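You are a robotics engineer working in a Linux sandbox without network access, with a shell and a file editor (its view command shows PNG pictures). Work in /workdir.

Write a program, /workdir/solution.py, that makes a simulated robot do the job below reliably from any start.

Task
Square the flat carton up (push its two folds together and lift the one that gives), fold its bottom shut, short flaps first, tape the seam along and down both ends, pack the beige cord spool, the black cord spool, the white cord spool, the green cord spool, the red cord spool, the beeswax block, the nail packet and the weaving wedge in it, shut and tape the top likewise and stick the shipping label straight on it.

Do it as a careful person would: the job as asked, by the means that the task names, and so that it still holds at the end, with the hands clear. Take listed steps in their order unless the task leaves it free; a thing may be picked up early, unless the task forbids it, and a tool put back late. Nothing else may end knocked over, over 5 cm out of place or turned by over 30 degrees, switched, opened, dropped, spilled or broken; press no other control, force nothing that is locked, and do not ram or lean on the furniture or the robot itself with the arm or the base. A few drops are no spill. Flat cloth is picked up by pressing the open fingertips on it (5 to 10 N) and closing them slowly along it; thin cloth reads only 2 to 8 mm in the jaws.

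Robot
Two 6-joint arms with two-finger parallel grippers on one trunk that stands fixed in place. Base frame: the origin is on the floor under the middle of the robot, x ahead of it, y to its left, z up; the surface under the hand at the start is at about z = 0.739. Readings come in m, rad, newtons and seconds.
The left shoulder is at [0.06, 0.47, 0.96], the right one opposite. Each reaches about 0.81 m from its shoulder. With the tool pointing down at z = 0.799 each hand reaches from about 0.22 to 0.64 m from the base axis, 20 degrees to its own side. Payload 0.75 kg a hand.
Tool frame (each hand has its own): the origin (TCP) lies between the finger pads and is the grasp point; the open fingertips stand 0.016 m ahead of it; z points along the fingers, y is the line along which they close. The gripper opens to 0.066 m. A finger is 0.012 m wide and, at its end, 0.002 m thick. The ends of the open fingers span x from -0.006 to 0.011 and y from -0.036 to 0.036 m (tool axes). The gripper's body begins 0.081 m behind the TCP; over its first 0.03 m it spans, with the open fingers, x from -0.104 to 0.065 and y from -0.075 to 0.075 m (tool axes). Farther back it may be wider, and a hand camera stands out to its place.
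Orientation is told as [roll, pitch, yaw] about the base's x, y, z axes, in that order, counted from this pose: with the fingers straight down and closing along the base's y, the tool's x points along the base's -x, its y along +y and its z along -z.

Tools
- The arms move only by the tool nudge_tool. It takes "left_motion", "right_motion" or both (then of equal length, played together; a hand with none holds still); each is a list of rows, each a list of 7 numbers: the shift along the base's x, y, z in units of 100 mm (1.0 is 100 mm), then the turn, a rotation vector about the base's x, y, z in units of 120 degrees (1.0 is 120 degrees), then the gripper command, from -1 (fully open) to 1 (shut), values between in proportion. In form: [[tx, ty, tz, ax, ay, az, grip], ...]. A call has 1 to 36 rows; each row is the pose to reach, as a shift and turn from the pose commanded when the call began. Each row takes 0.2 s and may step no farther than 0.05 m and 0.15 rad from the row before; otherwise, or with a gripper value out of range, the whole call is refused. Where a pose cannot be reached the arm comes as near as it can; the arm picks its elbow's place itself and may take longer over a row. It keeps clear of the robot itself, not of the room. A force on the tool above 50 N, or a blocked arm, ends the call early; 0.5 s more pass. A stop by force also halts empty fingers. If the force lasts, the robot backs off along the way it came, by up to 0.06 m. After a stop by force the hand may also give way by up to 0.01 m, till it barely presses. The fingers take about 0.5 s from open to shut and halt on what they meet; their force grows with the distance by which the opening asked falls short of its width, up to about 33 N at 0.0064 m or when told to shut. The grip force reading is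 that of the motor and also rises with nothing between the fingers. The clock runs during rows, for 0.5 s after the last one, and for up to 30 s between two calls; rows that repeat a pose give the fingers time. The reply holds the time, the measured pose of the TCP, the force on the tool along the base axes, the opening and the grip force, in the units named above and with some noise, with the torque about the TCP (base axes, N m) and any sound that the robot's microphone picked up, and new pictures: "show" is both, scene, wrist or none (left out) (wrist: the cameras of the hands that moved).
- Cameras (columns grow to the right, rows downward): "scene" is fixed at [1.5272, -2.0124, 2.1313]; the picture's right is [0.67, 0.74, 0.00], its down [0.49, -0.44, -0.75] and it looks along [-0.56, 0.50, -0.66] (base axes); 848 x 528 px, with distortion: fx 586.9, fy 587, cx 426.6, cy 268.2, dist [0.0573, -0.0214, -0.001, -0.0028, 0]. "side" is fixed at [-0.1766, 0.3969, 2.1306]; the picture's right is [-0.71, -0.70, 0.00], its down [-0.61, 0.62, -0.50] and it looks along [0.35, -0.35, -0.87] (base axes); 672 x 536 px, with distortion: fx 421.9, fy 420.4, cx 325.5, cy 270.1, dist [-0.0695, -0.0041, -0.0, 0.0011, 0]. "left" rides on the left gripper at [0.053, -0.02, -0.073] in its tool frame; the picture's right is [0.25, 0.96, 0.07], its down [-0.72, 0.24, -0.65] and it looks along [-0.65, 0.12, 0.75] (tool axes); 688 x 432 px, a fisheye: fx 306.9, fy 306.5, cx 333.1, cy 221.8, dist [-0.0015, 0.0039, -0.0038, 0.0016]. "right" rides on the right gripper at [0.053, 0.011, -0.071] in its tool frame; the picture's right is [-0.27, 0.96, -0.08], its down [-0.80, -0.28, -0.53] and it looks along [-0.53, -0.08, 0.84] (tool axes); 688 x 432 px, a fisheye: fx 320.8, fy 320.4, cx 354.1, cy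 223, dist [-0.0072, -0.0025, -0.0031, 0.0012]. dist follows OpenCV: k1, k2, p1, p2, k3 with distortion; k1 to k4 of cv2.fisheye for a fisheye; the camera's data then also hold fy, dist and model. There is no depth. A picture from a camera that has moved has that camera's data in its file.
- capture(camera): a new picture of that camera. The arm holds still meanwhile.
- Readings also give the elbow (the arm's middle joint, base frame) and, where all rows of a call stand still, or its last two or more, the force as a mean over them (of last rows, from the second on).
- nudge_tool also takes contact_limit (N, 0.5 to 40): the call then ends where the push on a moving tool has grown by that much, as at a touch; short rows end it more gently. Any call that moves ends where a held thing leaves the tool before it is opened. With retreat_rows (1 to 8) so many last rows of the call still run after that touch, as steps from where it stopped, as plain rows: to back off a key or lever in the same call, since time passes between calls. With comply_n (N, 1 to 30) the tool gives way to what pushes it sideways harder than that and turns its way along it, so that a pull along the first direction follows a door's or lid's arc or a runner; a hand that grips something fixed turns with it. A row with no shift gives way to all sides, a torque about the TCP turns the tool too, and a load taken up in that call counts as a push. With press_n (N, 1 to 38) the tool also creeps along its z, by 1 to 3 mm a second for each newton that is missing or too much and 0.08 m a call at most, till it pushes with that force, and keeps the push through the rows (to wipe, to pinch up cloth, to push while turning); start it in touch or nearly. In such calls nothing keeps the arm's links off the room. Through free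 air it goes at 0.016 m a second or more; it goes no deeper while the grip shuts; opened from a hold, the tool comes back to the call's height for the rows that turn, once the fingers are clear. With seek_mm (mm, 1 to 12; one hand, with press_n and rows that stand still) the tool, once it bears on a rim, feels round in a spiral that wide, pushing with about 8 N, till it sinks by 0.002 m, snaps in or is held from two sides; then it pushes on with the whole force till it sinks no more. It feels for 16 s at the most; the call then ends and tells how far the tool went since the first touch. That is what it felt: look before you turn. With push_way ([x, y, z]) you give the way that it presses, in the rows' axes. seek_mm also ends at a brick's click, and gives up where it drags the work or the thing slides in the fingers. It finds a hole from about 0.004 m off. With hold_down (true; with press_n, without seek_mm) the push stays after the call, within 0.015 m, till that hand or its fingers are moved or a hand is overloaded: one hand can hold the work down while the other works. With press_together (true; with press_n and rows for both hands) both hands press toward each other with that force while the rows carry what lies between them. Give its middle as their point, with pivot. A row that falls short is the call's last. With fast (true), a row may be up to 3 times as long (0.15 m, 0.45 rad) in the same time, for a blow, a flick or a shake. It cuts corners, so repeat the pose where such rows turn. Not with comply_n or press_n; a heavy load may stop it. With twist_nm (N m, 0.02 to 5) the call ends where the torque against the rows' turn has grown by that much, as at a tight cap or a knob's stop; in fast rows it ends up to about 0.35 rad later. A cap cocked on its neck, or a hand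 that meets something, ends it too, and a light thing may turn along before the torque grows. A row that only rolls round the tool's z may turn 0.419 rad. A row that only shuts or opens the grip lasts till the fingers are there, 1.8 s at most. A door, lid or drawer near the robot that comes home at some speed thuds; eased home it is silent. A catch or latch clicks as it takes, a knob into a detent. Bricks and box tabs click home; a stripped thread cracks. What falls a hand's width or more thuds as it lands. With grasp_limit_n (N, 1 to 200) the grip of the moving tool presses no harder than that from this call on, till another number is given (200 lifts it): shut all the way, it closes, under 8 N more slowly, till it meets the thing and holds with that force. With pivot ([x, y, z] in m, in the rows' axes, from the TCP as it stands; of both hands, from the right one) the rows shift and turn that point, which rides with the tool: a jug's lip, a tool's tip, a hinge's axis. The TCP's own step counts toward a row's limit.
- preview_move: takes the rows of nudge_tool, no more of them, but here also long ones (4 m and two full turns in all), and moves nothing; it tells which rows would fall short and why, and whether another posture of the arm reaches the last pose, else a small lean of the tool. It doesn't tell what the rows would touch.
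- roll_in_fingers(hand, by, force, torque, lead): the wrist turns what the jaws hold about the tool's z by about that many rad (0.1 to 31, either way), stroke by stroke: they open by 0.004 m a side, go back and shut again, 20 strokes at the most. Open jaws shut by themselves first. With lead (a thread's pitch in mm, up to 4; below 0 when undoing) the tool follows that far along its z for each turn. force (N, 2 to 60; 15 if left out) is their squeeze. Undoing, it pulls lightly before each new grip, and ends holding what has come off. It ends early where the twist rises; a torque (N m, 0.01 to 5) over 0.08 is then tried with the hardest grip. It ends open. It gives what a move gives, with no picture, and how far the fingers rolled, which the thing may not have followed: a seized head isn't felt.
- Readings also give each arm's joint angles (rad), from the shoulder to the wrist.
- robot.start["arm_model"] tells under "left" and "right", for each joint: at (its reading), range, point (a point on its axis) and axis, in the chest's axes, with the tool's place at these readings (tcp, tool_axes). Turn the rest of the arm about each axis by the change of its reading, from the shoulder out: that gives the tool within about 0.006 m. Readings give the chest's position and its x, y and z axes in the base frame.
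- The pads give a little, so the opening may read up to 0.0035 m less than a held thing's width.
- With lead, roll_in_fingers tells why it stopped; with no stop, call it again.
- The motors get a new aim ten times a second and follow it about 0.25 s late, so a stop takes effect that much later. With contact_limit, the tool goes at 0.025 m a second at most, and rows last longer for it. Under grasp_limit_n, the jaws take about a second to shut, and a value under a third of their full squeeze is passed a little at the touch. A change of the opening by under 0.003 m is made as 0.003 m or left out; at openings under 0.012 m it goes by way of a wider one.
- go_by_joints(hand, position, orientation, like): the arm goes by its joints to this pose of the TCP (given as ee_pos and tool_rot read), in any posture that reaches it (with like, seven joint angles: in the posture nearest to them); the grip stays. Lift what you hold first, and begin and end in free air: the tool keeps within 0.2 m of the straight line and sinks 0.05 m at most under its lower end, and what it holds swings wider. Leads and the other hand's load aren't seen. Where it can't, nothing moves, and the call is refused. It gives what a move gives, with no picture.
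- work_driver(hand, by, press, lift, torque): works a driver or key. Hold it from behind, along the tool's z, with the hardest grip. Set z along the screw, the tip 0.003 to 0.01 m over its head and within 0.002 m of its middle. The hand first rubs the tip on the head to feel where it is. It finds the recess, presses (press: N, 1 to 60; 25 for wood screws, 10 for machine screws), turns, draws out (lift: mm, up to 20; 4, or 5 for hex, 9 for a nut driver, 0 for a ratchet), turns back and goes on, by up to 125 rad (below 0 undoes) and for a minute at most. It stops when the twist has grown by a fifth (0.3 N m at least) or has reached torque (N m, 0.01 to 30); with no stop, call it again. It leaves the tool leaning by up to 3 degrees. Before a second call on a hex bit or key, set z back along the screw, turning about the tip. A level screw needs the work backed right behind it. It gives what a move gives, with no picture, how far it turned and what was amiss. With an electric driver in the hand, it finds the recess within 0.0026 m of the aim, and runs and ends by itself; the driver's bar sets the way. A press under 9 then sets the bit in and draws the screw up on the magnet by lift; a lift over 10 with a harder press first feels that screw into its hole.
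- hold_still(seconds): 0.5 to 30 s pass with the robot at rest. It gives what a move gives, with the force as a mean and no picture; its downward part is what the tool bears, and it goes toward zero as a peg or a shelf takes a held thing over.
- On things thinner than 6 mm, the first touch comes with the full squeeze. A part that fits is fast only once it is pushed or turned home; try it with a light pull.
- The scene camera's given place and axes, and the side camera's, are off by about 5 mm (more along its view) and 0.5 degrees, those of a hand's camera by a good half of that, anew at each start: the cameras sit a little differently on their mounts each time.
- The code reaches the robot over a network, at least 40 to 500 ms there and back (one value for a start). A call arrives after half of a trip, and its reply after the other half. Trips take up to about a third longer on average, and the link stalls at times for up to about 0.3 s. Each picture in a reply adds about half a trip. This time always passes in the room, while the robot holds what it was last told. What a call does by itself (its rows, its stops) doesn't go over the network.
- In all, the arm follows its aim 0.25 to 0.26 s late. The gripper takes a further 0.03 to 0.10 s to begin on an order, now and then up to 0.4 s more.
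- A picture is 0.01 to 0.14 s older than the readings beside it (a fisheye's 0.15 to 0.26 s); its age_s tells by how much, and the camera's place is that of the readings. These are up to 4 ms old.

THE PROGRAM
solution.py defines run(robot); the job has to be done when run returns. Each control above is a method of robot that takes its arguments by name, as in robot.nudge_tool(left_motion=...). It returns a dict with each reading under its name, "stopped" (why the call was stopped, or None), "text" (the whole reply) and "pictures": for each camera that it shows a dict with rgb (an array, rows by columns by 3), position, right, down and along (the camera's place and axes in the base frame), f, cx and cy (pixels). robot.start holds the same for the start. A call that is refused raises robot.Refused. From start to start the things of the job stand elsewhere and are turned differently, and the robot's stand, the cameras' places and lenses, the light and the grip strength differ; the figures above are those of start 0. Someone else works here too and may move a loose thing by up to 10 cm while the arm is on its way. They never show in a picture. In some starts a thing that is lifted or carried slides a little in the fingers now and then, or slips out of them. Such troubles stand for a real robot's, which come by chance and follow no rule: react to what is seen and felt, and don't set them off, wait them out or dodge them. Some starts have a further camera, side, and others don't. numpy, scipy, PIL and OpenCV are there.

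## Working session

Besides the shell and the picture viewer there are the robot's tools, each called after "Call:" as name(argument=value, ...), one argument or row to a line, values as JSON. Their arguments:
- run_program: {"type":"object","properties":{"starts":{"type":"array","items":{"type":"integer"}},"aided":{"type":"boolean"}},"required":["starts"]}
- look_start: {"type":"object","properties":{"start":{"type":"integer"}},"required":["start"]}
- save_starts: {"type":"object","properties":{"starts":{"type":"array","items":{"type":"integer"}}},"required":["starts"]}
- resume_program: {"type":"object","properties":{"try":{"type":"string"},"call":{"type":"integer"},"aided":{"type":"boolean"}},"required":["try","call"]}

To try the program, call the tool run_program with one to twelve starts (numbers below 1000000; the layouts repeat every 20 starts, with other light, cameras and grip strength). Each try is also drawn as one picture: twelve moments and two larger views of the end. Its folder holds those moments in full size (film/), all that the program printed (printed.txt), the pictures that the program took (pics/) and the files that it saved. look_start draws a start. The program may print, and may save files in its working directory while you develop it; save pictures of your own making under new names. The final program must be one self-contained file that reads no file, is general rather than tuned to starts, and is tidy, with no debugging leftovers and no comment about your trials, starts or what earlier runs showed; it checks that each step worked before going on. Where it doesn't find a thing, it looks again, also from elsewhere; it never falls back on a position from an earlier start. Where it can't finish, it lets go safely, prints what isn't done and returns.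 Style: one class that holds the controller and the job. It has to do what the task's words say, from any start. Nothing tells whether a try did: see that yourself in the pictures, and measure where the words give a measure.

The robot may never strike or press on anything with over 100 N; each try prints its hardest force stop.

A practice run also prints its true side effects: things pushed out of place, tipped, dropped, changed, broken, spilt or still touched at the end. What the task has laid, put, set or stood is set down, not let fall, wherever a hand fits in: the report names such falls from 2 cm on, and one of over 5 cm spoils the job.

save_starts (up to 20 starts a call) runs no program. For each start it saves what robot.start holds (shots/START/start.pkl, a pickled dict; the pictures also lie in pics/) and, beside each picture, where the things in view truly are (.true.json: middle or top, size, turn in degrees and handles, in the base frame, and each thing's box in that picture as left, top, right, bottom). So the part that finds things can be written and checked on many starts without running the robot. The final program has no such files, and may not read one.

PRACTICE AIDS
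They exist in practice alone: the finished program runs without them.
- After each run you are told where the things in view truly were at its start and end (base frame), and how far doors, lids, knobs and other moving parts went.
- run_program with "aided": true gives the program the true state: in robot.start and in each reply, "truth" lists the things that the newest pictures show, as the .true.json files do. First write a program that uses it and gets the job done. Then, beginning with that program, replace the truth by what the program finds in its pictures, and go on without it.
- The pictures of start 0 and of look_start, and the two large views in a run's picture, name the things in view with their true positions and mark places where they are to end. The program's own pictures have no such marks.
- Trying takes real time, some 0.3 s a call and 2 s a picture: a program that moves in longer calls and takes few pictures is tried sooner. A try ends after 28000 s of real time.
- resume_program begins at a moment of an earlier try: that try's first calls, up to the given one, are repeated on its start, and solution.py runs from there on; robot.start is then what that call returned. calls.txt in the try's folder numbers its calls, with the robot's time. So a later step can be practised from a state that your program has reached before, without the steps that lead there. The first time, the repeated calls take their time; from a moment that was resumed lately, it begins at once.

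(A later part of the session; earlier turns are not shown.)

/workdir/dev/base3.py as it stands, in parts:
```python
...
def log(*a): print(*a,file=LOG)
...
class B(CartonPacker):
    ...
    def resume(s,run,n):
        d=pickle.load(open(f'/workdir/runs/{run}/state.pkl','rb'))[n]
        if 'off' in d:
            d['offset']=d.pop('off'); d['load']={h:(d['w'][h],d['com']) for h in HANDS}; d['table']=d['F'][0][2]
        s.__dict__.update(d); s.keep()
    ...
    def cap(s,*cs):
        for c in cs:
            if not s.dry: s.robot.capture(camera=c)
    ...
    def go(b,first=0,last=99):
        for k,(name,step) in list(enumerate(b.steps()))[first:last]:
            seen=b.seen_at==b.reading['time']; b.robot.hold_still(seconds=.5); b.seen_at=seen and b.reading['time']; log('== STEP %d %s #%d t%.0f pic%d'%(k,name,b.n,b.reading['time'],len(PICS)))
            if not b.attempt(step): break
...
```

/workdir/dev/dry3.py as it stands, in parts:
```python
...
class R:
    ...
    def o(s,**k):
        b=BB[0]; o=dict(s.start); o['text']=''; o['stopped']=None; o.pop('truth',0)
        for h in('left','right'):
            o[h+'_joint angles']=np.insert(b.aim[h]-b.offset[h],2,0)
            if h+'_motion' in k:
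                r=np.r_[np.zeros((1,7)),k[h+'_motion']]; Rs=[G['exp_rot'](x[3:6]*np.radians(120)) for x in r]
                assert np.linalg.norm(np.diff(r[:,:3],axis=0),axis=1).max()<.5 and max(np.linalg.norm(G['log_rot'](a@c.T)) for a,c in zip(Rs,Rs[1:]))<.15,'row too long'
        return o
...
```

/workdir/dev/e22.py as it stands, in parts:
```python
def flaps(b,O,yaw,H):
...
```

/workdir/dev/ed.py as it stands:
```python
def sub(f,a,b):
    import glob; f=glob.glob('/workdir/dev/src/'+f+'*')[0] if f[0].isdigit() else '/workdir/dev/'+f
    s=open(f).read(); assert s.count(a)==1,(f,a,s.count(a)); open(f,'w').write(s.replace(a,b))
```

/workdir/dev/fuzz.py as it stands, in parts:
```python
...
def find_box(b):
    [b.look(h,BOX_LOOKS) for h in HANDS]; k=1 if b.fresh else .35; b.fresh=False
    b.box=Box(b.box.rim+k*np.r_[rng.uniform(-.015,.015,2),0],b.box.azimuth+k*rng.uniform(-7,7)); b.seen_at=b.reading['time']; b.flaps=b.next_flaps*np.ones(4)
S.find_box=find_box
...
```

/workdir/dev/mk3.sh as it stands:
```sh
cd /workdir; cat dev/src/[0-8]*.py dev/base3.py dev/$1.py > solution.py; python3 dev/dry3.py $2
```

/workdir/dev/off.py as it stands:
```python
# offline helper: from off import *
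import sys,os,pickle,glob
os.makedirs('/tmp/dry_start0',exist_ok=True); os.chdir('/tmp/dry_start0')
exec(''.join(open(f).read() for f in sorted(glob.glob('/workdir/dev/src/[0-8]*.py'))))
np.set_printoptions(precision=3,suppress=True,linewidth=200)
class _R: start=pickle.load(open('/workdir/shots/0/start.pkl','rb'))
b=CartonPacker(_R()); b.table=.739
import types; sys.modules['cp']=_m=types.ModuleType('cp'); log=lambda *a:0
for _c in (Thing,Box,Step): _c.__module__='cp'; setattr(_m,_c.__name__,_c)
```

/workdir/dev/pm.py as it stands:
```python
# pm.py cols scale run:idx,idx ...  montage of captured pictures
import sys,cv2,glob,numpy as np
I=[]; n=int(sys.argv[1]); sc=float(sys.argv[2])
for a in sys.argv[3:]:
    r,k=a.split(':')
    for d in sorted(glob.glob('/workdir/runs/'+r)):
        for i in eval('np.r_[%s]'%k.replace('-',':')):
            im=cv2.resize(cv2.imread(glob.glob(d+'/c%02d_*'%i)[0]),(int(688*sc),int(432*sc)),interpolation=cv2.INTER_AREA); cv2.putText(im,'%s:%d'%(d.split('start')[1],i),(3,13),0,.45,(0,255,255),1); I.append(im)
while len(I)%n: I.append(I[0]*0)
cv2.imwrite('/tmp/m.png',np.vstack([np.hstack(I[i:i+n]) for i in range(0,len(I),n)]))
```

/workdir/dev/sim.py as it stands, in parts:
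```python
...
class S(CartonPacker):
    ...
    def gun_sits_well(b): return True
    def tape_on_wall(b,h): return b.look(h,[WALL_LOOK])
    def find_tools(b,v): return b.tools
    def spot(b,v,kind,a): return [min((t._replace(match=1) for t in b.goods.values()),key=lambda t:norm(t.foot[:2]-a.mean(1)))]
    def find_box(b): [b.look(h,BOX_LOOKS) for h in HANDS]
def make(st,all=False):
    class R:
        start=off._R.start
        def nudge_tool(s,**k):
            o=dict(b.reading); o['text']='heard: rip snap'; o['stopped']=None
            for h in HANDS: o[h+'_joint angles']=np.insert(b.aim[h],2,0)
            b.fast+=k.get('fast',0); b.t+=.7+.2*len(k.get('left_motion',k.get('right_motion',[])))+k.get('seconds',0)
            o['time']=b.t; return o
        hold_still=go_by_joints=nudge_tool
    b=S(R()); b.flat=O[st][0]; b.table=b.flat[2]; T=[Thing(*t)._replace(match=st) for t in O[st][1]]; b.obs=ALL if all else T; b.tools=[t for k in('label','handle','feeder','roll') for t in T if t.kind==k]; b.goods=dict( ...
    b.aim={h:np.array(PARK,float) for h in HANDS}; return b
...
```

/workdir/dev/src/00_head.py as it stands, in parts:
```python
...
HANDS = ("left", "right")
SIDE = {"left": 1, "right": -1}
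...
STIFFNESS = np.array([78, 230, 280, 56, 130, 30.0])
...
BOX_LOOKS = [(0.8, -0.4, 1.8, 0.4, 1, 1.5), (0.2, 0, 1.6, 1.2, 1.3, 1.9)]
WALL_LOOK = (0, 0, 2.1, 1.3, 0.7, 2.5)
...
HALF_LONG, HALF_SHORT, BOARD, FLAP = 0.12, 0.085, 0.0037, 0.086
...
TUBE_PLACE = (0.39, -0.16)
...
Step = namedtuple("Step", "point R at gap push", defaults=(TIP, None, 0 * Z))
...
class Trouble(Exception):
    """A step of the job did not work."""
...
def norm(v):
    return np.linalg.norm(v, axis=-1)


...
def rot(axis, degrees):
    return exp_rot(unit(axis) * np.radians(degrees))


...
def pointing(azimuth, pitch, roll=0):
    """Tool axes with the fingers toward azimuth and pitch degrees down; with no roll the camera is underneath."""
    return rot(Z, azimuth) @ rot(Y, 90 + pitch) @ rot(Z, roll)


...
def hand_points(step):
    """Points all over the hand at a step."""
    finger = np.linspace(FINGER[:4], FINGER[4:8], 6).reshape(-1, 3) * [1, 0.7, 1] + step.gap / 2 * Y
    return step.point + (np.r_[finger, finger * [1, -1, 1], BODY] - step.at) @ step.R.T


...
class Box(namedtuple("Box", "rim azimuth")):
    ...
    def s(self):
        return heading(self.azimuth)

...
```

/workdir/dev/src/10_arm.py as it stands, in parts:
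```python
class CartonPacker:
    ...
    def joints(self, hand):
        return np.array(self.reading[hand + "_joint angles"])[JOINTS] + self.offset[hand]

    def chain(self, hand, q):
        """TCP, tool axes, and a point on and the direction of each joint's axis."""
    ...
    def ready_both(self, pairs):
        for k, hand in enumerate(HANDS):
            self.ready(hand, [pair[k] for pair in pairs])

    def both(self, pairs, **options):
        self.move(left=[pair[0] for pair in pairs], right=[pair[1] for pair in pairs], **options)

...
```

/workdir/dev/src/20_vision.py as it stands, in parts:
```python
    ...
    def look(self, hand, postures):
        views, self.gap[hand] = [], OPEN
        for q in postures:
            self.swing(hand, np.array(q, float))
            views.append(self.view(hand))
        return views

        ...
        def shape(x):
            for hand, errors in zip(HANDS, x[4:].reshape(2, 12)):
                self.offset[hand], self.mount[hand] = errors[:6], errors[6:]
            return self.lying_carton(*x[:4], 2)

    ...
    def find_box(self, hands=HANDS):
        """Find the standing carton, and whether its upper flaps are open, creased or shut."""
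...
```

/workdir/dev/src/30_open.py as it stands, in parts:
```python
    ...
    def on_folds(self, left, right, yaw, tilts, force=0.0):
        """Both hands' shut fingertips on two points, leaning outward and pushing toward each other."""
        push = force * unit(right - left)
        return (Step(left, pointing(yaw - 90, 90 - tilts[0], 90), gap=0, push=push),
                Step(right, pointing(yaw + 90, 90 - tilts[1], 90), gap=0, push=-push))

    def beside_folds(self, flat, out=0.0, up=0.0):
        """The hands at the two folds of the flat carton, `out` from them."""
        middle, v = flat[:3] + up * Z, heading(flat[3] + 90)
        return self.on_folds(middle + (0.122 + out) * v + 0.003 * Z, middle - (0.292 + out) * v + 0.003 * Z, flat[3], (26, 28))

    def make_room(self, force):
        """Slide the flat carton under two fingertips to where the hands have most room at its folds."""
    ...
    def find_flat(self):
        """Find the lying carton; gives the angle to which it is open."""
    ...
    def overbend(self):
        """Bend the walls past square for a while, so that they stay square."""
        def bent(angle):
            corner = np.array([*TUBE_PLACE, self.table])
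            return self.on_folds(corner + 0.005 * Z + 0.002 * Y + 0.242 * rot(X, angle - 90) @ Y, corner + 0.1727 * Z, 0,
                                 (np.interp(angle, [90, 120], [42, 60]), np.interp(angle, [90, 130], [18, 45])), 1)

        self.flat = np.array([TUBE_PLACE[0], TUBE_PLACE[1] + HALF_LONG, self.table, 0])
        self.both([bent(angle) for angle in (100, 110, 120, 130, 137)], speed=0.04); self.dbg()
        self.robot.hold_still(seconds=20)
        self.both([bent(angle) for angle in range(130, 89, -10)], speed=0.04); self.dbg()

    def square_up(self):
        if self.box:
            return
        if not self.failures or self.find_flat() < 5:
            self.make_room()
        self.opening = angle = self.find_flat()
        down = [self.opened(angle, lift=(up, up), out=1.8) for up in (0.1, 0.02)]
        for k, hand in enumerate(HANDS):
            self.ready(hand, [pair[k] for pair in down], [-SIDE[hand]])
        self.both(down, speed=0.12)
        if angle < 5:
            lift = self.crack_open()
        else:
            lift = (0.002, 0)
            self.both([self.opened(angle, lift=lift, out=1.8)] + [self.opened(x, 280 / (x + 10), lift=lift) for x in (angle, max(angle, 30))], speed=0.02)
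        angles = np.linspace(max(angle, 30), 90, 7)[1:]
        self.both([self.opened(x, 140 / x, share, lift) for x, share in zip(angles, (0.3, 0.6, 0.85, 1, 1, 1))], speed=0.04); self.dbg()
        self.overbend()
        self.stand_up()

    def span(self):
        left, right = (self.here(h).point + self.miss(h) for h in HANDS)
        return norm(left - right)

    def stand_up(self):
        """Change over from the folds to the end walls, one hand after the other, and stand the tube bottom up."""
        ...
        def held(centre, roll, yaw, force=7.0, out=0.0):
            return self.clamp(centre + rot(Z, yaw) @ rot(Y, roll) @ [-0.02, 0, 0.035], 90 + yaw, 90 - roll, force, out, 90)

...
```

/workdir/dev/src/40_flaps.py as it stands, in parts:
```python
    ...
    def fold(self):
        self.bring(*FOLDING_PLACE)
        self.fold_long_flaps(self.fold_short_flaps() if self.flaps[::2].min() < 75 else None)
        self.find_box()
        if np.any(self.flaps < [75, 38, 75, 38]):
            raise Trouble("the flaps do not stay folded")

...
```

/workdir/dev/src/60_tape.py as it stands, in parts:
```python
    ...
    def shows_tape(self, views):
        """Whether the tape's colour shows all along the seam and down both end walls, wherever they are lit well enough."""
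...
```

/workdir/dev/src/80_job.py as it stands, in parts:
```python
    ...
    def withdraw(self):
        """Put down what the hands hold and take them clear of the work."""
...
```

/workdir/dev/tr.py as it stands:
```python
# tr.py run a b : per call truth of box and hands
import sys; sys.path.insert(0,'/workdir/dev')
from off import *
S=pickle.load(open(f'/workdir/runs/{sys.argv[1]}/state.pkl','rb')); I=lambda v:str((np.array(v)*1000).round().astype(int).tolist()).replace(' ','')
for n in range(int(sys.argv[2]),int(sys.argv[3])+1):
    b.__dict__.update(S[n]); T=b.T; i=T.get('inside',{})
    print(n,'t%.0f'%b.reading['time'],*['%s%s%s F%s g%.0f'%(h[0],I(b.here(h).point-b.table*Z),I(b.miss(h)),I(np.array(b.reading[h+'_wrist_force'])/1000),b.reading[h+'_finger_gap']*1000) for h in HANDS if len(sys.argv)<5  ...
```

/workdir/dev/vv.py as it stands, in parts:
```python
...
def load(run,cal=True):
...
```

```bash
cd /workdir && python3 - <<'E'
import sys; sys.path.insert(0,'/workdir/dev')
from ed import sub
sub('30','''            return [step._replace(push=-force * Z) for step in self.beside_folds(flat, -0.09, up)]
''','''            return [Step(step.point, pointing(flat[3] - 45 * SIDE[hand], 70, 180), gap=0.015, push=-force * Z)
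                    for hand, step in zip(HANDS, self.beside_folds(flat, -0.09, up))]
''')
sub('30','''        """Find the lying carton; gives the angle to which it is open."""''','''        """Find the lying carton, and the angle to which it is open."""''')
sub('30','''                self.flat = found[:4]
                return max(found[4], 2)
''','''                self.flat, self.opening = found[:4], max(found[4], 2)
                return
''')
sub('30','''        if self.box:
            return
        if not self.failures or self.find_flat() < 5:
            self.make_room()
        self.opening = angle = self.find_flat()
''','''        if self.box:
            with suppress(Trouble):
                return self.find_box()
        if self.failures:
            self.find_flat()
            self.box = None
        for force in (7, 10, 13):
            if self.opening > 25 or self.make_room(force):
                break
        angle = self.opening
''')
sub('30','''        self.stand_up()

''','''        self.stand_up()
        self.find_box()

''')
sub('30','''        self.both([held(middle + 0.088 * Z, 0, 0, force) for force in (0, 7)], speed=0.03, hold=2); self.dbg()
''','''        self.squeeze([held(middle + 0.088 * Z, 0, 0, force) for force in (0, 7)]); self.dbg()
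''')
sub('30','''        self.box = box
''','''        self.box, self.flaps = box, np.zeros(4)
''')
sub('50','''        self.both(press, speed=0.025, hold=2)
''','''        self.squeeze(press)
''')
sub('50','''    def turn_over(self):
''','''    def squeeze(self, pairs):
        self.both(pairs, speed=0.025, hold=2); log('clamp', self.span())
        if self.span() < 2 * HALF_LONG - 0.004:
            raise Trouble("the carton is not between the hands")

    def turn_over(self):
''')
sub('10','''        torque += np.cross(axes, p + R @ centre - points)[:, 2] * weight
''','''        torque /= max(1, norm(self.chain(hand, q + torque / STIFFNESS)[0] - p) / MOST_GIVE)
        torque += np.cross(axes, p + R @ centre - points)[:, 2] * weight
''')
sub('00','OPEN = 0.066\n','OPEN, MOST_GIVE = 0.066, 0.058\n')
E
cat > /tmp/t.py <<'E'
import sys; sys.path.insert(0,'/workdir/dev')
from off import *
for run,n in (('069_start20',113),('069_start23',115),('069_start26',113),('069_start24',153),('069_start24',111),('069_start28',213),('069_start28',226)):
    S=pickle.load(open(f'/workdir/runs/{run}/state.pkl','rb')); b.__dict__.update(S[n]); o=[]
    for h in HANDS:
        q=b.aim[h]; p,R,P,A=b.chain(h,q); t=np.cross(A,p+R@b.at[h]-P)@b.push[h]; o+=[norm(b.push[h]).round(),norm(b.chain(h,q+t/STIFFNESS)[0]-p).round(3),norm(b.chain(h,b.sent[h])[0]-b.reading[h+'_ee_pos']).round(3)]
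    print(run,*o)
E
python3 /tmp/t.py
cat > dev/f20.py <<'E'
def exp(b):
    b.resume('069_start24',155)
    def bent(angle):
        corner = np.array([*TUBE_PLACE, b.table])
        return b.on_folds(corner + 0.005 * Z + 0.002 * Y + 0.242 * rot(X, angle - 90) @ Y, corner + 0.1727 * Z, 0,
                             (np.interp(angle, [90, 120], [42, 60]), np.interp(angle, [90, 130], [18, 45])), 1)
    b.dbg(); b.cap('left','right','scene')
    for a in (93,96,100,105,110,120,130,137):
        b.both([bent(a)],speed=.04); b.dbg()
        if a in (100,110): b.cap('left','right','scene')
E
sh dev/mk3.sh f20 4
```

```text
069_start20 22.0 0.045 0.046 22.0 0.046 0.047
069_start23 22.0 0.049 0.054 22.0 0.043 0.047
069_start26 22.0 0.042 0.044 22.0 0.041 0.044
069_start24 22.0 0.058 0.06 22.0 0.042 0.045
069_start24 10.0 0.032 0.034 10.0 0.017 0.02
069_start28 14.0 0.027 0.028 6.0 0.032 0.045
069_start28 16.0 0.03 0.031 5.0 0.024 0.042
dry END 163
```

Call:
resume_program(
  try="069_start24",
  call=155,
  aided=true,
)

```text
start 24: the program ran to its end; ended at 428 s after 17 calls; force stops 0; side effects: mo carton right is still touched; mo carton back is still touched; mo carton left is still touched; picture: runs/074_start24/film.png
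truly, at the start (base frame, m): flat carton middle [0.46, 0.073, 0.732], turned -108.0 degrees; beige cord spool middle [0.586, 0.422, 0.753], turned -78.0 degrees; flat carton inside top [0.417, 0.087, 0.819], turned -108.0 degrees; black cord spool middle [0.453, 0.315, 0.753], turned -35.0 degrees; white cord spool middle [0.36, 0.3, 0.753], turned 12.0 degrees; green cord spool middle [0.477, 0.423, 0.753], turned 86.0 degrees; red cord spool middle [0.365, 0.484, 0.753], turned 112.0 degrees; beeswax block middle [0.697, 0.434, 0.743], turned 111.0 degrees; nail packet middle [0.56, 0.25, 0.745], turned 82.0 degrees; weaving wedge middle [0.647, 0.249, 0.741], turned -84.0 degrees; shipping label middle [0.68, -0.277, 0.806], turned -112.0 degrees; flat carton back bottom flap middle [0.318, -0.059, 0.742], turned to 0.0 degrees (shut 90.0, open 0.0); flat carton back wall middle [0.407, -0.088, 0.742], turned to 178.0 degrees (shut 90.0, open 0.0); flat carton front bottom flap middle [0.37, 0.102, 0.732], turned to 0.0 degrees (shut 90.0, open 0.0); flat carton left bottom flap middle [0.385, 0.134, 0.739], turned to 0.0 degrees (shut 90.0, open 0.0); flat carton left wall middle [0.47, 0.107, 0.739], turned to 2.0 degrees (shut 90.0, open 0.0)
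truly, at the end (base frame, m): flat carton middle [0.394, -0.132, 0.784], turned -92.0 degrees; beige cord spool middle [0.586, 0.422, 0.753], turned -78.0 degrees; flat carton inside top [0.348, -0.16, 0.865], turned -92.0 degrees; black cord spool middle [0.453, 0.315, 0.753], turned -35.0 degrees; white cord spool middle [0.36, 0.3, 0.753], turned 12.0 degrees; green cord spool middle [0.477, 0.423, 0.753], turned 86.0 degrees; red cord spool middle [0.365, 0.484, 0.753], turned 112.0 degrees; beeswax block middle [0.697, 0.434, 0.743], turned 111.0 degrees; nail packet middle [0.56, 0.25, 0.745], turned 82.0 degrees; weaving wedge middle [0.647, 0.249, 0.741], turned -84.0 degrees; shipping label middle [0.68, -0.277, 0.806], turned -112.0 degrees; flat carton left wall middle [0.398, 0.018, 0.902], turned to 135.0 degrees (shut 90.0, open 0.0); flat carton left top flap middle [0.488, 0.015, 0.902], turned to 0.0 degrees (shut 90.0, open 0.0); flat carton right wall middle [0.391, -0.211, 0.823], turned to 135.0 degrees (shut 90.0, open 0.0); flat carton left bottom flap middle [0.308, 0.021, 0.902], turned to 0.2 degrees (shut 90.0, open 0.0); flat carton back wall middle [0.396, -0.061, 0.941], turned to 45.0 degrees (shut 90.0, open 0.0)
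truly, parts that move: flat carton back bottom flap turns from 90 (shut) to 0 (open) degrees: 0 at the start, 0 to 0.1 on the way, 0.1 at the end; flat carton back wall turns from 90 (shut) to 0 (open) degrees: 178 at the start, 45 to 178 on the way, 45 at the end; flat carton front bottom flap turns from 90 (shut) to 0 (open) degrees: 0 at the start, 0 to 0 on the way, 0 at the end; flat carton left bottom flap turns from 90 (shut) to 0 (open) degrees: 0 at the start, 0 to 0.3 on the way, 0.2 at the end; flat carton left wall turns from 90 (shut) to 0 (open) degrees: 2 at the start, 2 to 135 on the way, 135 at the end; flat carton back top flap turns from 90 (shut) to 0 (open) degrees: 0 at the start, 0 to 0 on the way, 0 at the end; flat carton front top flap turns from 90 (shut) to 0 (open) degrees: 0 at the start, 0 to 0 on the way, 0 at the end; flat carton left top flap turns from 90 (shut) to 0 (open) degrees: 0 at the start, 0 to 0 on the way, 0 at the end
```

```bash
cd /workdir && cat runs/074_start24/log.txt | tr -s ' ' | sed 's/\[ /[/g'; python3 dev/pm.py 3 0.6 '074_start24:0-5'
```

```text
#155 L1396 l [2 0 0] r [2 -2 2] 1 [0.339, -0.044, 0.823] -91.0 bW=89 lW=91 rW=91
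#159 L1398 l [0 0 -5] r [2 1 2] 1 [0.338, -0.045, 0.822] -90.0 bW=88 lW=92 rW=92
#160 L1398 l [3 1 -3] r [1 1 1] 0 [0.339, -0.044, 0.819] -90.0 bW=89 lW=91 rW=91
#161 L1398 l [3 2 -4] r [1 0 1] 0 [0.339, -0.045, 0.819] -90.0 bW=89 lW=91 rW=91
#165 L1398 l [5 5 -4] r [2 -1 1] 0 [0.339, -0.048, 0.819] -90.0 bW=88 lW=92 rW=92
#166 L1398 l [4 6 -4] r [3 -3 1] 0 [0.34, -0.055, 0.819] -90.0 bW=86 lW=94 rW=94
#170 L1398 l [5 5 -5] r [3 -4 0] 4 [0.34, -0.109, 0.834] -91.0 bW=66 lW=114 rW=114
#171 L1398 l [7 7 -5] r [4 -6 -2] 11 [0.34, -0.16, 0.865] -91.0 bW=45 lW=135 rW=135
#172 L1398 l [18 16 -8] r [8 -12 -3] 20 [0.348, -0.16, 0.865] -92.0 bW=45 lW=135 rW=135
END 172
```

View /tmp/m.png

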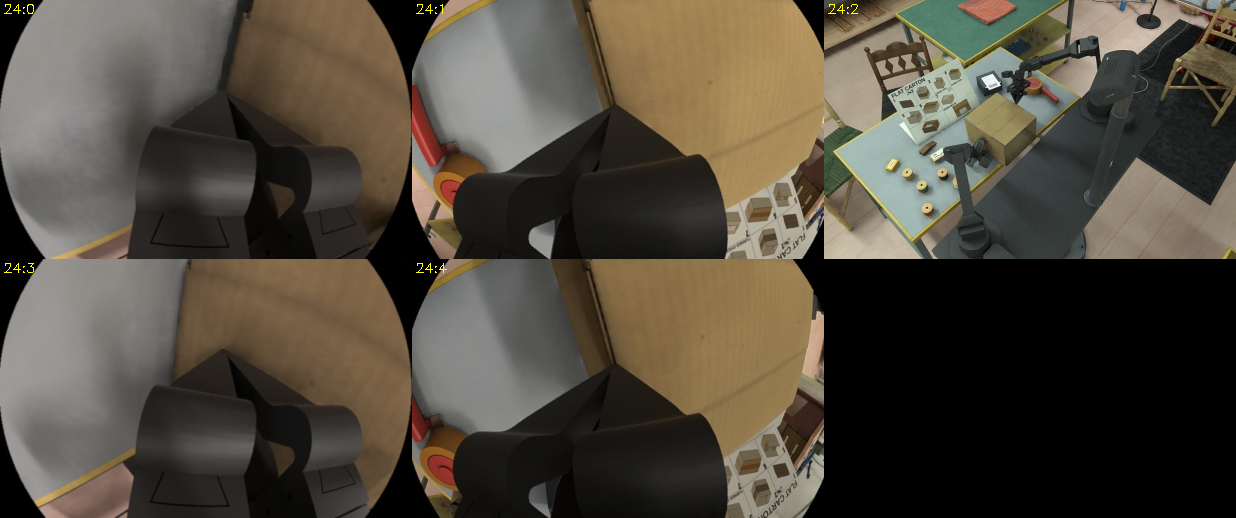

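```bash
cd /workdir && python3 - <<'E'
import sys; sys.path.insert(0,'/workdir/dev')
from ed import sub
sub('30','''        """Bend the walls past square for a while, so that they stay square."""
        def bent(angle):''','''        """Bend the walls past square for a while, so that they stay square; the left tip creeps inward to stay in its fold."""
        def bent(angle, out):''')
sub('30','corner + 0.005 * Z + 0.002 * Y +','corner + 0.005 * Z + out * Y +')
sub('30','[bent(angle) for angle in (100, 110, 120, 130, 137)]','[*map(bent, (95, 102, 110, 120, 130, 138), np.linspace(0.011, 0.005, 6))]')
sub('30','[bent(angle) for angle in range(130, 89, -10)]','[*map(bent, range(130, 89, -10), np.linspace(0.004, 0, 5))]')
sub('30','np.linspace(max(angle, 30), 90, 7)','np.linspace(max(angle, 30), 85, 7)')
sub('sim.py','''    def tape_on_wall(b,h): return b.look(h,[WALL_LOOK])
''','''    def shows_tape(b,v): return True
    def span(b): return {'crack_open':.41-.012*(abs(b.push['left'][1])<9.5),'squeeze':.25}[sys._getframe(1).f_code.co_name]
    def lay_tape(b): super().lay_tape(); return True
''')
sub('sim.py','def find_box(b): [b.look(h,BOX_LOOKS) for h in HANDS]','def find_box(b,hands=HANDS): [b.look(h,BOX_LOOKS) for h in hands]; b.flaps=flaps()')
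sub('sim.py','def make(st','''def flaps():
    f=sys._getframe(2); n=f.f_code.co_name; n=f.f_back.f_code.co_name+'_' if n=='bring' else n
    return np.array({'fold':[86,46],'fold_short_flaps':[95,0],'tape_seam_':[86,46],'tape_':[90,90],'label_':[90,90]}.get(n,[0,0])*2)
def make(st''')
sub('fuzz.py','''def find_box(b):
    [b.look(h,BOX_LOOKS) for h in HANDS];''','''def find_box(b,hands=HANDS):
    [b.look(h,BOX_LOOKS) for h in hands];''')
sub('fuzz.py','b.flaps=b.next_flaps*np.ones(4)','b.flaps=flaps()')
E
python3 dev/fuzz.py 0 20; cat dev/simall.py
```

```text
left 1 off [ 0.01 -0.03  0.02] (0.1 0.6 3.0) (0.1 0.4 2.9) (0.1 0.4 2.9) (-0.0 0.4 -3.1) (-0.0 0.4 -3.1)
left -1 off [ 0.01 -0.03  0.02] (-3.1 -0.6 -0.2) (-3.0 -0.4 -0.2) (-3.0 -0.4 -0.2) (3.1 -0.4 0.0) (3.1 -0.4 0.0)
0 [0.  1.3 0. ] left 1 off [-0.07  0.05  0.02] (-0.0 0.5 -3.1) (-0.1 0.3 -3.1) (-0.1 0.3 -3.0) (0.0 0.3 3.1) (0.0 0.4 3.1)
left -1 off [-0.07  0.05  0.02] (3.1 -0.5 0.1) (3.1 -0.3 0.1) (3.1 -0.3 0.1) (-3.1 -0.3 -0.0) (-3.1 -0.4 -0.0)
1 [0.  1.3 0. ] left 1 off [-0.12  0.09  0.06] (0.0 0.6 3.1) (0.0 0.4 3.1) (0.0 0.3 3.1) (-0.0 0.4 -3.1) (-0.0 0.4 -3.1)
left -1 off [-0.12  0.09  0.06] (-3.1 -0.6 -0.0) (-3.1 -0.4 -0.0) (-3.1 -0.3 -0.0) (3.1 -0.4 0.0) (3.1 -0.4 0.0)
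2 [0.  1.3 0. ] left 1 off [-0.03 -0.02 -0.01] (0.1 0.7 2.8) (0.2 0.5 2.8) (0.2 0.5 2.7) (0.0 0.4 3.1) (0.0 0.5 3.1)
left -1 off [-0.03 -0.02 -0.01] (-3.0 -0.7 -0.3) (-3.0 -0.5 -0.4) (-3.0 -0.5 -0.4) (-3.1 -0.4 -0.0) (-3.1 -0.5 -0.0)
3 [0.  1.3 0. ] left 1 off [ 0.03 -0.08 -0.  ] (0.2 0.8 2.6) (0.3 0.6 2.5) (0.3 0.6 2.5) (-0.0 0.4 -3.1) (-0.0 0.4 -3.1)
left -1 off [ 0.03 -0.08 -0.  ] (-2.9 -0.8 -0.6) (-2.9 -0.6 -0.6) (-2.9 -0.6 -0.6) (3.1 -0.4 0.1) (3.1 -0.4 0.1)
4 [0.  1.3 0. ] left 1 off [0.02 0.06 0.01] (0.1 0.7 2.8) (0.2 0.5 2.8) (0.2 0.4 2.8) (-0.1 0.3 -3.0) (-0.1 0.4 -3.0)
left -1 off [0.02 0.06 0.01] (-3.0 -0.7 -0.3) (-3.0 -0.5 -0.4) (-3.0 -0.4 -0.4) (3.1 -0.3 0.1) (3.1 -0.4 0.1)
5 [0.  1.3 0. ] left 1 off [-0.01  0.05  0.07] (0.1 0.7 2.9) (0.1 0.5 2.9) (0.1 0.5 2.9) (-0.0 0.4 -3.1) (-0.0 0.4 -3.1)
left -1 off [-0.01  0.05  0.07] (-3.1 -0.7 -0.2) (-3.0 -0.5 -0.2) (-3.0 -0.5 -0.2) (3.1 -0.4 0.0) (3.1 -0.4 0.0)
6 [0.  1.3 0. ] left 1 off [-0.04 -0.02 -0.05] (0.1 0.7 3.0) (0.1 0.6 2.9) (0.1 0.5 2.9) (-0.0 0.4 -3.1) (-0.0 0.4 -3.1)
left -1 off [-0.04 -0.02 -0.05] (-3.1 -0.7 -0.2) (-3.1 -0.6 -0.2) (-3.0 -0.5 -0.2) (3.1 -0.4 0.1) (3.1 -0.4 0.1)
7 [0.  1.3 0. ] left 1 off [-0.02 -0.12 -0.01] (0.0 0.6 3.1) (0.0 0.5 3.1) (0.0 0.4 3.1) (-0.0 0.4 -3.1) (-0.0 0.4 -3.1)
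left -1 off [-0.02 -0.12 -0.01] (-3.1 -0.6 -0.1) (-3.1 -0.5 -0.1) (-3.1 -0.4 -0.1) (3.1 -0.4 0.0) (3.1 -0.4 0.0)
8 [0.  1.3 0. ] left 1 off [ 0.03  0.06 -0.02] (0.0 0.6 3.1) (0.0 0.4 3.1) (0.0 0.4 3.1) (-0.0 0.3 -3.1) (-0.0 0.4 -3.1)
left -1 off [ 0.03  0.06 -0.02] (-3.1 -0.6 -0.1) (-3.1 -0.4 -0.1) (-3.1 -0.4 -0.1) (3.1 -0.3 0.0) (3.1 -0.4 0.0)
9 [0.  1.3 0. ] left 1 off [ 0.01 -0.01  0.01] (0.1 0.6 3.0) (0.1 0.4 2.9) (0.1 0.4 2.9) (-0.0 0.4 -3.1) (-0.0 0.4 -3.1)
left -1 off [ 0.01 -0.01  0.01] (-3.1 -0.6 -0.2) (-3.0 -0.4 -0.2) (-3.0 -0.4 -0.2) (3.1 -0.4 0.0) (3.1 -0.4 0.0)
10 [0.  1.3 0. ] left 1 off [-0.03 -0.01 -0.03] (-0.0 0.5 -3.1) (-0.1 0.3 -3.1) (-0.1 0.3 -3.0) (0.0 0.3 3.1) (0.0 0.4 3.1)
left -1 off [-0.03 -0.01 -0.03] (3.1 -0.5 0.1) (3.1 -0.3 0.1) (3.1 -0.3 0.1) (-3.1 -0.3 -0.1) (-3.1 -0.4 -0.1)
11 [0.  1.3 0. ] left 1 off [ 0.04  0.08 -0.06] (0.0 0.6 3.1) (0.0 0.4 3.1) (0.0 0.3 3.1) (-0.0 0.4 -3.1) (-0.0 0.4 -3.1)
left -1 off [ 0.04  0.08 -0.06] (-3.1 -0.6 -0.0) (-3.1 -0.4 -0.0) (-3.1 -0.3 -0.0) (3.1 -0.4 0.0) (3.1 -0.4 0.0)
12 [0.  1.3 0. ] left 1 off [0.   0.07 0.02] (0.1 0.7 2.8) (0.2 0.5 2.8) (0.2 0.5 2.7) (-0.1 0.4 -3.0) (-0.1 0.5 -3.0)
left -1 off [0.   0.07 0.02] (-3.0 -0.7 -0.3) (-3.0 -0.5 -0.4) (-3.0 -0.5 -0.4) (3.1 -0.4 0.1) (3.1 -0.5 0.1)
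13 [0.  1.3 0. ] left 1 off [-0.15 -0.02  0.06] (0.2 0.8 2.6) (0.3 0.6 2.5) (0.3 0.6 2.5) (-0.0 0.4 -3.1) (-0.0 0.4 -3.1)
left -1 off [-0.15 -0.02  0.06] (-2.9 -0.8 -0.6) (-2.9 -0.6 -0.6) (-2.9 -0.6 -0.6) (3.1 -0.4 0.1) (3.1 -0.4 0.1)
14 [0.  1.3 0. ] left 1 off [-0.03  0.03  0.04] (0.1 0.7 2.8) (0.2 0.5 2.8) (0.2 0.4 2.8) (-0.1 0.3 -3.0) (-0.1 0.4 -3.0)
left -1 off [-0.03  0.03  0.04] (-3.0 -0.7 -0.3) (-3.0 -0.5 -0.4) (-3.0 -0.4 -0.4) (3.1 -0.3 0.1) (3.1 -0.4 0.1)
15 [0.  1.3 0. ] left 1 off [ 0.05  0.09 -0.02] (0.1 0.7 2.9) (0.1 0.5 2.9) (0.1 0.5 2.9) (-0.0 0.4 -3.1) (-0.0 0.4 -3.1)
left -1 off [ 0.05  0.09 -0.02] (-3.1 -0.7 -0.2) (-3.0 -0.5 -0.2) (-3.0 -0.5 -0.2) (3.1 -0.4 0.0) (3.1 -0.4 0.0)
16 [0.  1.3 0. ] left 1 off [-0.06 -0.09  0.  ] (0.1 0.7 3.0) (0.1 0.6 2.9) (0.1 0.5 2.9) (-0.0 0.4 -3.1) (-0.0 0.4 -3.1)
left -1 off [-0.06 -0.09  0.  ] (-3.1 -0.7 -0.2) (-3.1 -0.6 -0.2) (-3.0 -0.5 -0.2) (3.1 -0.4 0.1) (3.1 -0.4 0.1)
17 [0.  1.3 0. ] left 1 off [-0.06  0.1   0.05] (0.0 0.6 3.1) (0.0 0.5 3.1) (0.0 0.4 3.1) (-0.0 0.4 -3.1) (-0.0 0.4 -3.1)
left -1 off [-0.06  0.1   0.05] (-3.1 -0.6 -0.1) (-3.1 -0.5 -0.1) (-3.1 -0.4 -0.1) (3.1 -0.4 0.0) (3.1 -0.4 0.0)
18 [0.  1.3 0. ] left 1 off [-0.03  0.03 -0.07] (0.0 0.6 3.1) (0.0 0.4 3.1) (0.0 0.4 3.1) (-0.0 0.3 -3.1) (-0.0 0.4 -3.1)
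left -1 off [-0.03  0.03 -0.07] (-3.1 -0.6 -0.1) (-3.1 -0.4 -0.1) (-3.1 -0.4 -0.1) (3.1 -0.3 0.0) (3.1 -0.4 0.0)
19 [0.  1.3 0. ] 
20 square the c make_room 696 the left arm has no posture for  :: self.ready_both(down + slide)
import sys; sys.path.insert(0,'/workdir/dev')
from sim import *
for st in eval(sys.argv[1]):
    b=make(st); b.margin=.004
    for name,step in b.steps()[1:]:
        try: step()
        except Trouble as e: print(name,e)
        b.obs=b.tools+[*b.goods.values()]
        if name[:4]in('fold','tape'): b.flaps=np.ones(4)*(46 if name[0]=='f' else 90)
    for k in list(W):
        if k[0] in('take_gun','return_gun') and k[3]=='handle' or k[0]=='pick' and k[1]>8 or k[0]==k[3]=='label': del W[k]
    print(st,round(b.t),end=' '); report()
```

```bash
cd /workdir && python3 - <<'E'
import sys; sys.path.insert(0,'/workdir/dev')
from ed import sub
sub('30','45 * SIDE[hand], 70, 180)','45 * SIDE[hand], 72)')
E
cat > dev/fz.sh <<'E'
python3 /workdir/dev/fuzz.py ${1:-0} ${2:-20} > /tmp/fz.txt 2>&1; head -2 /tmp/fz.txt | cut -c1-300; grep -E '::|Error' /tmp/fz.txt | cut -c1-200
E
sh dev/fz.sh; python3 dev/simall.py '[0,4]' | cut -c1-900
```

```text
0 1373 take_gun 21 r roll 1 st 0 | return_gun 3 r roll 2 st 0 | fold_long_flaps 28 l HAND 2 st  | take_label 21 r label -11 st 0 | take_label 22 r label -11 st 0 | take_label 23 r label -1 st 0 | 
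4 1367 fold_long_flaps 28 l HAND 2 st  | roll 1 r platform 0 st  | take_label 21 r label -11 st 4 | take_label 22 r label -11 st 4 | take_label 23 r label -1 st 4 | 
```

```bash
cd /workdir && cat > /tmp/t.py <<'E'
import sys; sys.path.insert(0,'/workdir/dev')
from off import *
for run in ('069_start21','069_start26','069_start28','068_start2','068_start11'):
    S=pickle.load(open(f'/workdir/runs/{run}/state.pkl','rb')); o=[]
    for n in S:
        b.__dict__.update(S[n])
        if not b.has_gun: continue
        f=lambda q:(lambda P:np.maximum(P[:,0]-.2,P[:,2]-.833).min())(hand_points(Step(*b.chain('right',q)[:2],0*Z,.02)))
        o.append([f(b.joints('right')),f(b.aim['right']),f(b.sent['right'])])
    print(run,b.table.round(3),np.min(o,0))
E
python3 /tmp/t.py
```

```text
069_start21 0.736 [0.024 0.025 0.037]
069_start26 0.742 [0.03  0.03  0.039]
069_start28 0.743 [0.03  0.034 0.04 ]
068_start2 0.736 [0.031 0.031 0.042]
068_start11 0.735 [0.022 0.023 0.04 ]
```

```bash
cd /workdir && sed -i 's/, 66)/, 62)/g' dev/src/60_tape.py && grep -c ", 62)" dev/src/60_tape.py && cat > dev/f20.py <<'E'
def exp(b):
    b.resume('069_start24',165)
    if b.dry: return
    b.failures=1; b.withdraw(); b.square_up(); b.go(2,4)
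E
sh dev/mk3.sh f20 4
```

```text
3
dry END 165
```

Call:
resume_program(
  try="069_start24",
  call=165,
  aided=true,
)

```text
start 24: the program ran to its end; ended at 546 s after 32 calls; force stops 1, the hardest at 52 N; side effects: mo carton back is still touched; picture: runs/075_start24/film.png
truly, at the start (base frame, m): flat carton middle [0.46, 0.073, 0.732], turned -108.0 degrees; beige cord spool middle [0.586, 0.422, 0.753], turned -78.0 degrees; flat carton inside top [0.417, 0.087, 0.819], turned -108.0 degrees; black cord spool middle [0.453, 0.315, 0.753], turned -35.0 degrees; white cord spool middle [0.36, 0.3, 0.753], turned 12.0 degrees; green cord spool middle [0.477, 0.423, 0.753], turned 86.0 degrees; red cord spool middle [0.365, 0.484, 0.753], turned 112.0 degrees; beeswax block middle [0.697, 0.434, 0.743], turned 111.0 degrees; nail packet middle [0.56, 0.25, 0.745], turned 82.0 degrees; weaving wedge middle [0.647, 0.249, 0.741], turned -84.0 degrees; shipping label middle [0.68, -0.277, 0.806], turned -112.0 degrees; flat carton back bottom flap middle [0.318, -0.059, 0.742], turned to 0.0 degrees (shut 90.0, open 0.0); flat carton back wall middle [0.407, -0.088, 0.742], turned to 178.0 degrees (shut 90.0, open 0.0); flat carton front bottom flap middle [0.37, 0.102, 0.732], turned to 0.0 degrees (shut 90.0, open 0.0); flat carton left bottom flap middle [0.385, 0.134, 0.739], turned to 0.0 degrees (shut 90.0, open 0.0); flat carton left wall middle [0.47, 0.107, 0.739], turned to 2.0 degrees (shut 90.0, open 0.0)
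truly, at the end (base frame, m): flat carton middle [0.381, -0.078, 0.737], turned -90.0 degrees; beige cord spool middle [0.586, 0.422, 0.753], turned -78.0 degrees; flat carton inside top [0.336, -0.082, 0.823], turned -90.0 degrees; black cord spool middle [0.453, 0.315, 0.753], turned -35.0 degrees; white cord spool middle [0.36, 0.3, 0.753], turned 12.0 degrees; green cord spool middle [0.477, 0.423, 0.753], turned 86.0 degrees; red cord spool middle [0.365, 0.484, 0.753], turned 112.0 degrees; beeswax block middle [0.697, 0.434, 0.743], turned 111.0 degrees; nail packet middle [0.56, 0.25, 0.745], turned 82.0 degrees; weaving wedge middle [0.647, 0.249, 0.741], turned -84.0 degrees; shipping label middle [0.68, -0.277, 0.806], turned -112.0 degrees; flat carton left wall middle [0.381, -0.044, 0.745], turned to 2.0 degrees (shut 90.0, open 0.0); flat carton back wall middle [0.381, -0.249, 0.741], turned to 178.0 degrees (shut 90.0, open 0.0); flat carton right bottom flap middle [0.291, -0.284, 0.732], turned to 0.0 degrees (shut 90.0, open 0.0); flat carton left top flap middle [0.471, -0.043, 0.745], turned to -0.0 degrees (shut 90.0, open 0.0); flat carton left bottom flap middle [0.291, -0.044, 0.745], turned to 0.0 degrees (shut 90.0, open 0.0)
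truly, parts that move: flat carton back bottom flap turns from 90 (shut) to 0 (open) degrees: 0 at the start, 0 to 0.2 on the way, 0.2 at the end; flat carton back wall turns from 90 (shut) to 0 (open) degrees: 178 at the start, 88.9 to 178 on the way, 178 at the end; flat carton front bottom flap turns from 90 (shut) to 0 (open) degrees: 0 at the start, 0 to 0.7 on the way, 0.7 at the end; flat carton left bottom flap turns from 90 (shut) to 0 (open) degrees: 0 at the start, 0 to 0.2 on the way, 0 at the end; flat carton left wall turns from 90 (shut) to 0 (open) degrees: 2 at the start, 2 to 91.1 on the way, 2 at the end; flat carton right wall turns from 90 (shut) to 0 (open) degrees: 91.1 at the start, 14.9 to 91.1 on the way, 14.9 at the end; flat carton left top flap turns from 90 (shut) to 0 (open) degrees: 0 at the start, 0 to 0 on the way, -0 at the end; flat carton back top flap turns from 90 (shut) to 0 (open) degrees: 0.1 at the start, 0.1 to 0.1 on the way, 0.1 at the end
```

```bash
cd /workdir && cat runs/075_start24/log.txt | tr -s ' ' | sed 's/\[ /[/g' | cut -c1-260; python3 dev/tr.py 075_start24 195 197
```

```text
box [0.379, -0.078, 122.823, 99.178, 94.868, 5.025, 94.715, 2.13] 0.22
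#187 L654 l [0 -1 0] r [-1 -2 -1] 0 [0.339, -0.08, 0.819] -92.0 bW=165
flat [0.392 -0.082 0.73 -2.628 2. ] 0.45
flat [0.388 -0.081 0.73 -1.909 15.482] 0.81
room [0.4 0.085 0.73 -0. ] 0.006
 TEXT #197: stopped in row 7 (right hand): the force on the tool passed its limit at 52 N (the readings are from after the stop); the commanded pose is now the measured one
FAIL #197 [('exp', 1393), ('square_up', 765), ('make_room', 698), ('both', 460), ('move', 415), ('play', 399)] Trouble('stopped in row 7 (right hand): the force on the tool passed its limit at 52 N (the readings are from after the stop); the commanded pose is 
195 t541 l[389,-49,103][1,-6,-2] F[-3,6,1] g15 r[381,-283,103][0,1,2] F[1,0,2] g15 [339,-80,819] -92.0 0 bW=165 lW=15
196 t543 l[389,-49,23][-1,0,-2] F[1,-1,2] g15 r[381,-283,23][0,0,1] F[0,0,2] g15 [339,-79,819] -92.0 0 bW=175 lW=5
197 t546 l[400,117,23][-12,-167,3] F[-4,8,1] g15 r[400,-117,23][-14,-165,-10] F[6,3,1] g14 [336,-82,823] -90.0 2 bW=178 lW=2
```

```bash
cd /workdir && cat dev/fm.sh; ls runs/075_start24/film; python3 - <<'E'
import cv2,glob,numpy as np
f=sorted(glob.glob('/workdir/runs/075_start24/film/*'))
print([cv2.imread(x).shape for x in f[-3:]])
E
```

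```text
# zoomed film of last run: fm.sh [start]
cd /workdir; n=$(ls -d runs/*|sort|tail -1|cut -d_ -f1); python3 - $(ls -d ${n}_start${1:-*}|head -1) <<'P'
import sys,glob,cv2,numpy as np,pickle
d=sys.argv[1]; st=int(d.split('start')[1]); p=pickle.load(open(f'shots/{st%20}/start.pkl','rb'))['pictures']['scene']
try: p=pickle.load(open(d+'/scene.pkl','rb'))
except Exception: pass
e=np.array([.4,0,.88])-p['position']; z=e@p['along']; x,y=p['cx']+p['f']*(e@p['right'])/z,p['cy']+p['f']*(e@p['down'])/z; w=p['f']*.42/z; I=[]
for f in sorted(glob.glob(d+'/film/[01]*.png'))[:12]:
    im=cv2.imread(f); k=im.shape[1]/p['rgb'].shape[1]; im=cv2.resize(im[max(0,int(k*(y-w*.75))):int(k*(y+w*.75)),max(0,int(k*(x-w))):int(k*(x+w))],(320,240),interpolation=cv2.INTER_CUBIC); cv2.putText(im,f.split('_')[-1][:-4],(3,13),0,.45,(0,255,255),1); I.append(im)
while len(I)%4: I.append(I[0]*0)
cv2.imwrite('/tmp/m.png',np.vstack([np.hstack(I[i:i+4]) for i in range(0,len(I),4)]))
P
00_402s.png
01_435s.png
02_435s.png
03_460s.png
04_460s.png
05_485s.png
06_485s.png
07_511s.png
08_511s.png
09_541s.png
10_541s.png
11_546s.png
[(400, 640, 3), (400, 640, 3), (400, 640, 3)]
```

```bash
cd /workdir && python3 - <<'E'
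import cv2,glob,numpy as np
im=cv2.imread('/workdir/runs/075_start24/film.png'); print(im.shape); h=im.shape[0]
cv2.imwrite('/tmp/m.png',im[int(h*.58):])
E
```

```text
(1000, 1280, 3)
```

View /tmp/m.png

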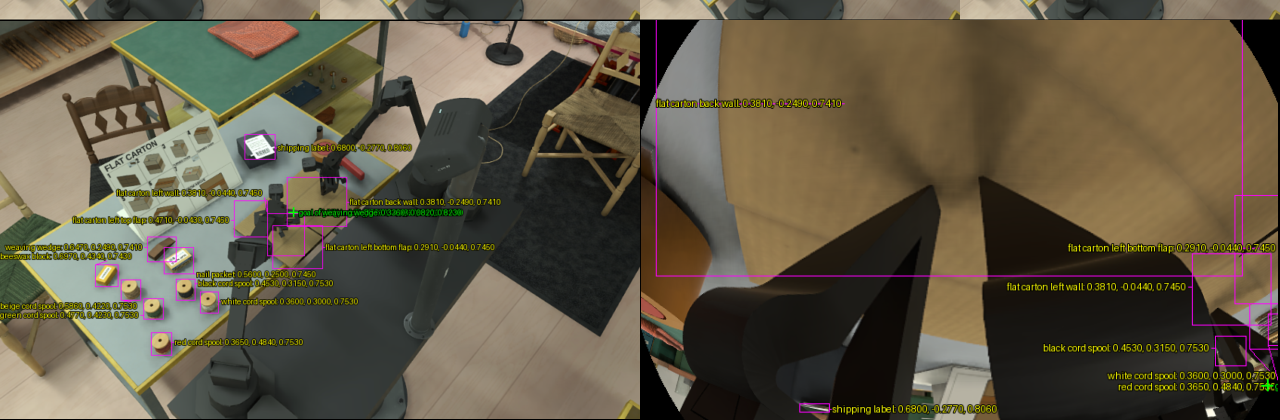

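```bash
cd /workdir && cat > dev/f20.py <<'E'
def exp(b):
    b.resume('069_start24',165)
    if b.dry: return
    b.withdraw(); b.box=None
    def pos(): i=b.T['inside']; return np.array([i['top'][0]+.049,i['top'][1]-.001,b.table,i['yaw']+90])
    def trial(name,Rf,gap,F,d,inset=-.09):
        b.cap('scene'); f0=pos()
        def on_top(flat, up, force=0.0):
            return [Step(step.point, Rf(hand,step), gap=gap, push=-force * Z) for hand, step in zip(HANDS, b.beside_folds(flat, inset, up))]
        try:
            b.ready_both([on_top(f0,.1),on_top(f0,.02)]); b.both([on_top(f0,.02)],speed=.1); b.cap('left'); b.both([on_top(f0,.006,F)],speed=.03,hold=2); o=[]
            for k in (0,.15,.3,.5,1):
                if k: b.both([on_top(f0+k*np.array(d),.006,F)],speed=.03)
                o.append('%s l%s r%s'%(((pos()-f0)[:2]*1000).round().astype(int),np.round(b.reading['left_wrist_force']).astype(int),np.round(b.reading['right_wrist_force']).astype(int)))
            b.both([on_top(f0+d,.02),on_top(f0+d,.1)],speed=.08)
        except Trouble as e: b.withdraw()
        log(name,*o)
    trial('old6',lambda h,s:s.R,0,6,[0,.04,0,0])
    trial('old12',lambda h,s:s.R,0,12,[0,.04,0,0])
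    trial('pad shut',lambda h,s:pointing(-45*SIDE[h],72),0,6,[0,.04,0,0])
    trial('pad open',lambda h,s:pointing(-45*SIDE[h],72),.015,6,[0,.04,0,0])
    trial('pad 55',lambda h,s:pointing(-45*SIDE[h],55),.015,6,[0,-.04,0,0])
    trial('old12x',lambda h,s:s.R,0,12,[.04,0,0,0])
    trial('pad55x',lambda h,s:pointing(-45*SIDE[h],55),.015,6,[-.04,0,0,0])
E
sh dev/mk3.sh f20 4
```

```text
dry END 165
```

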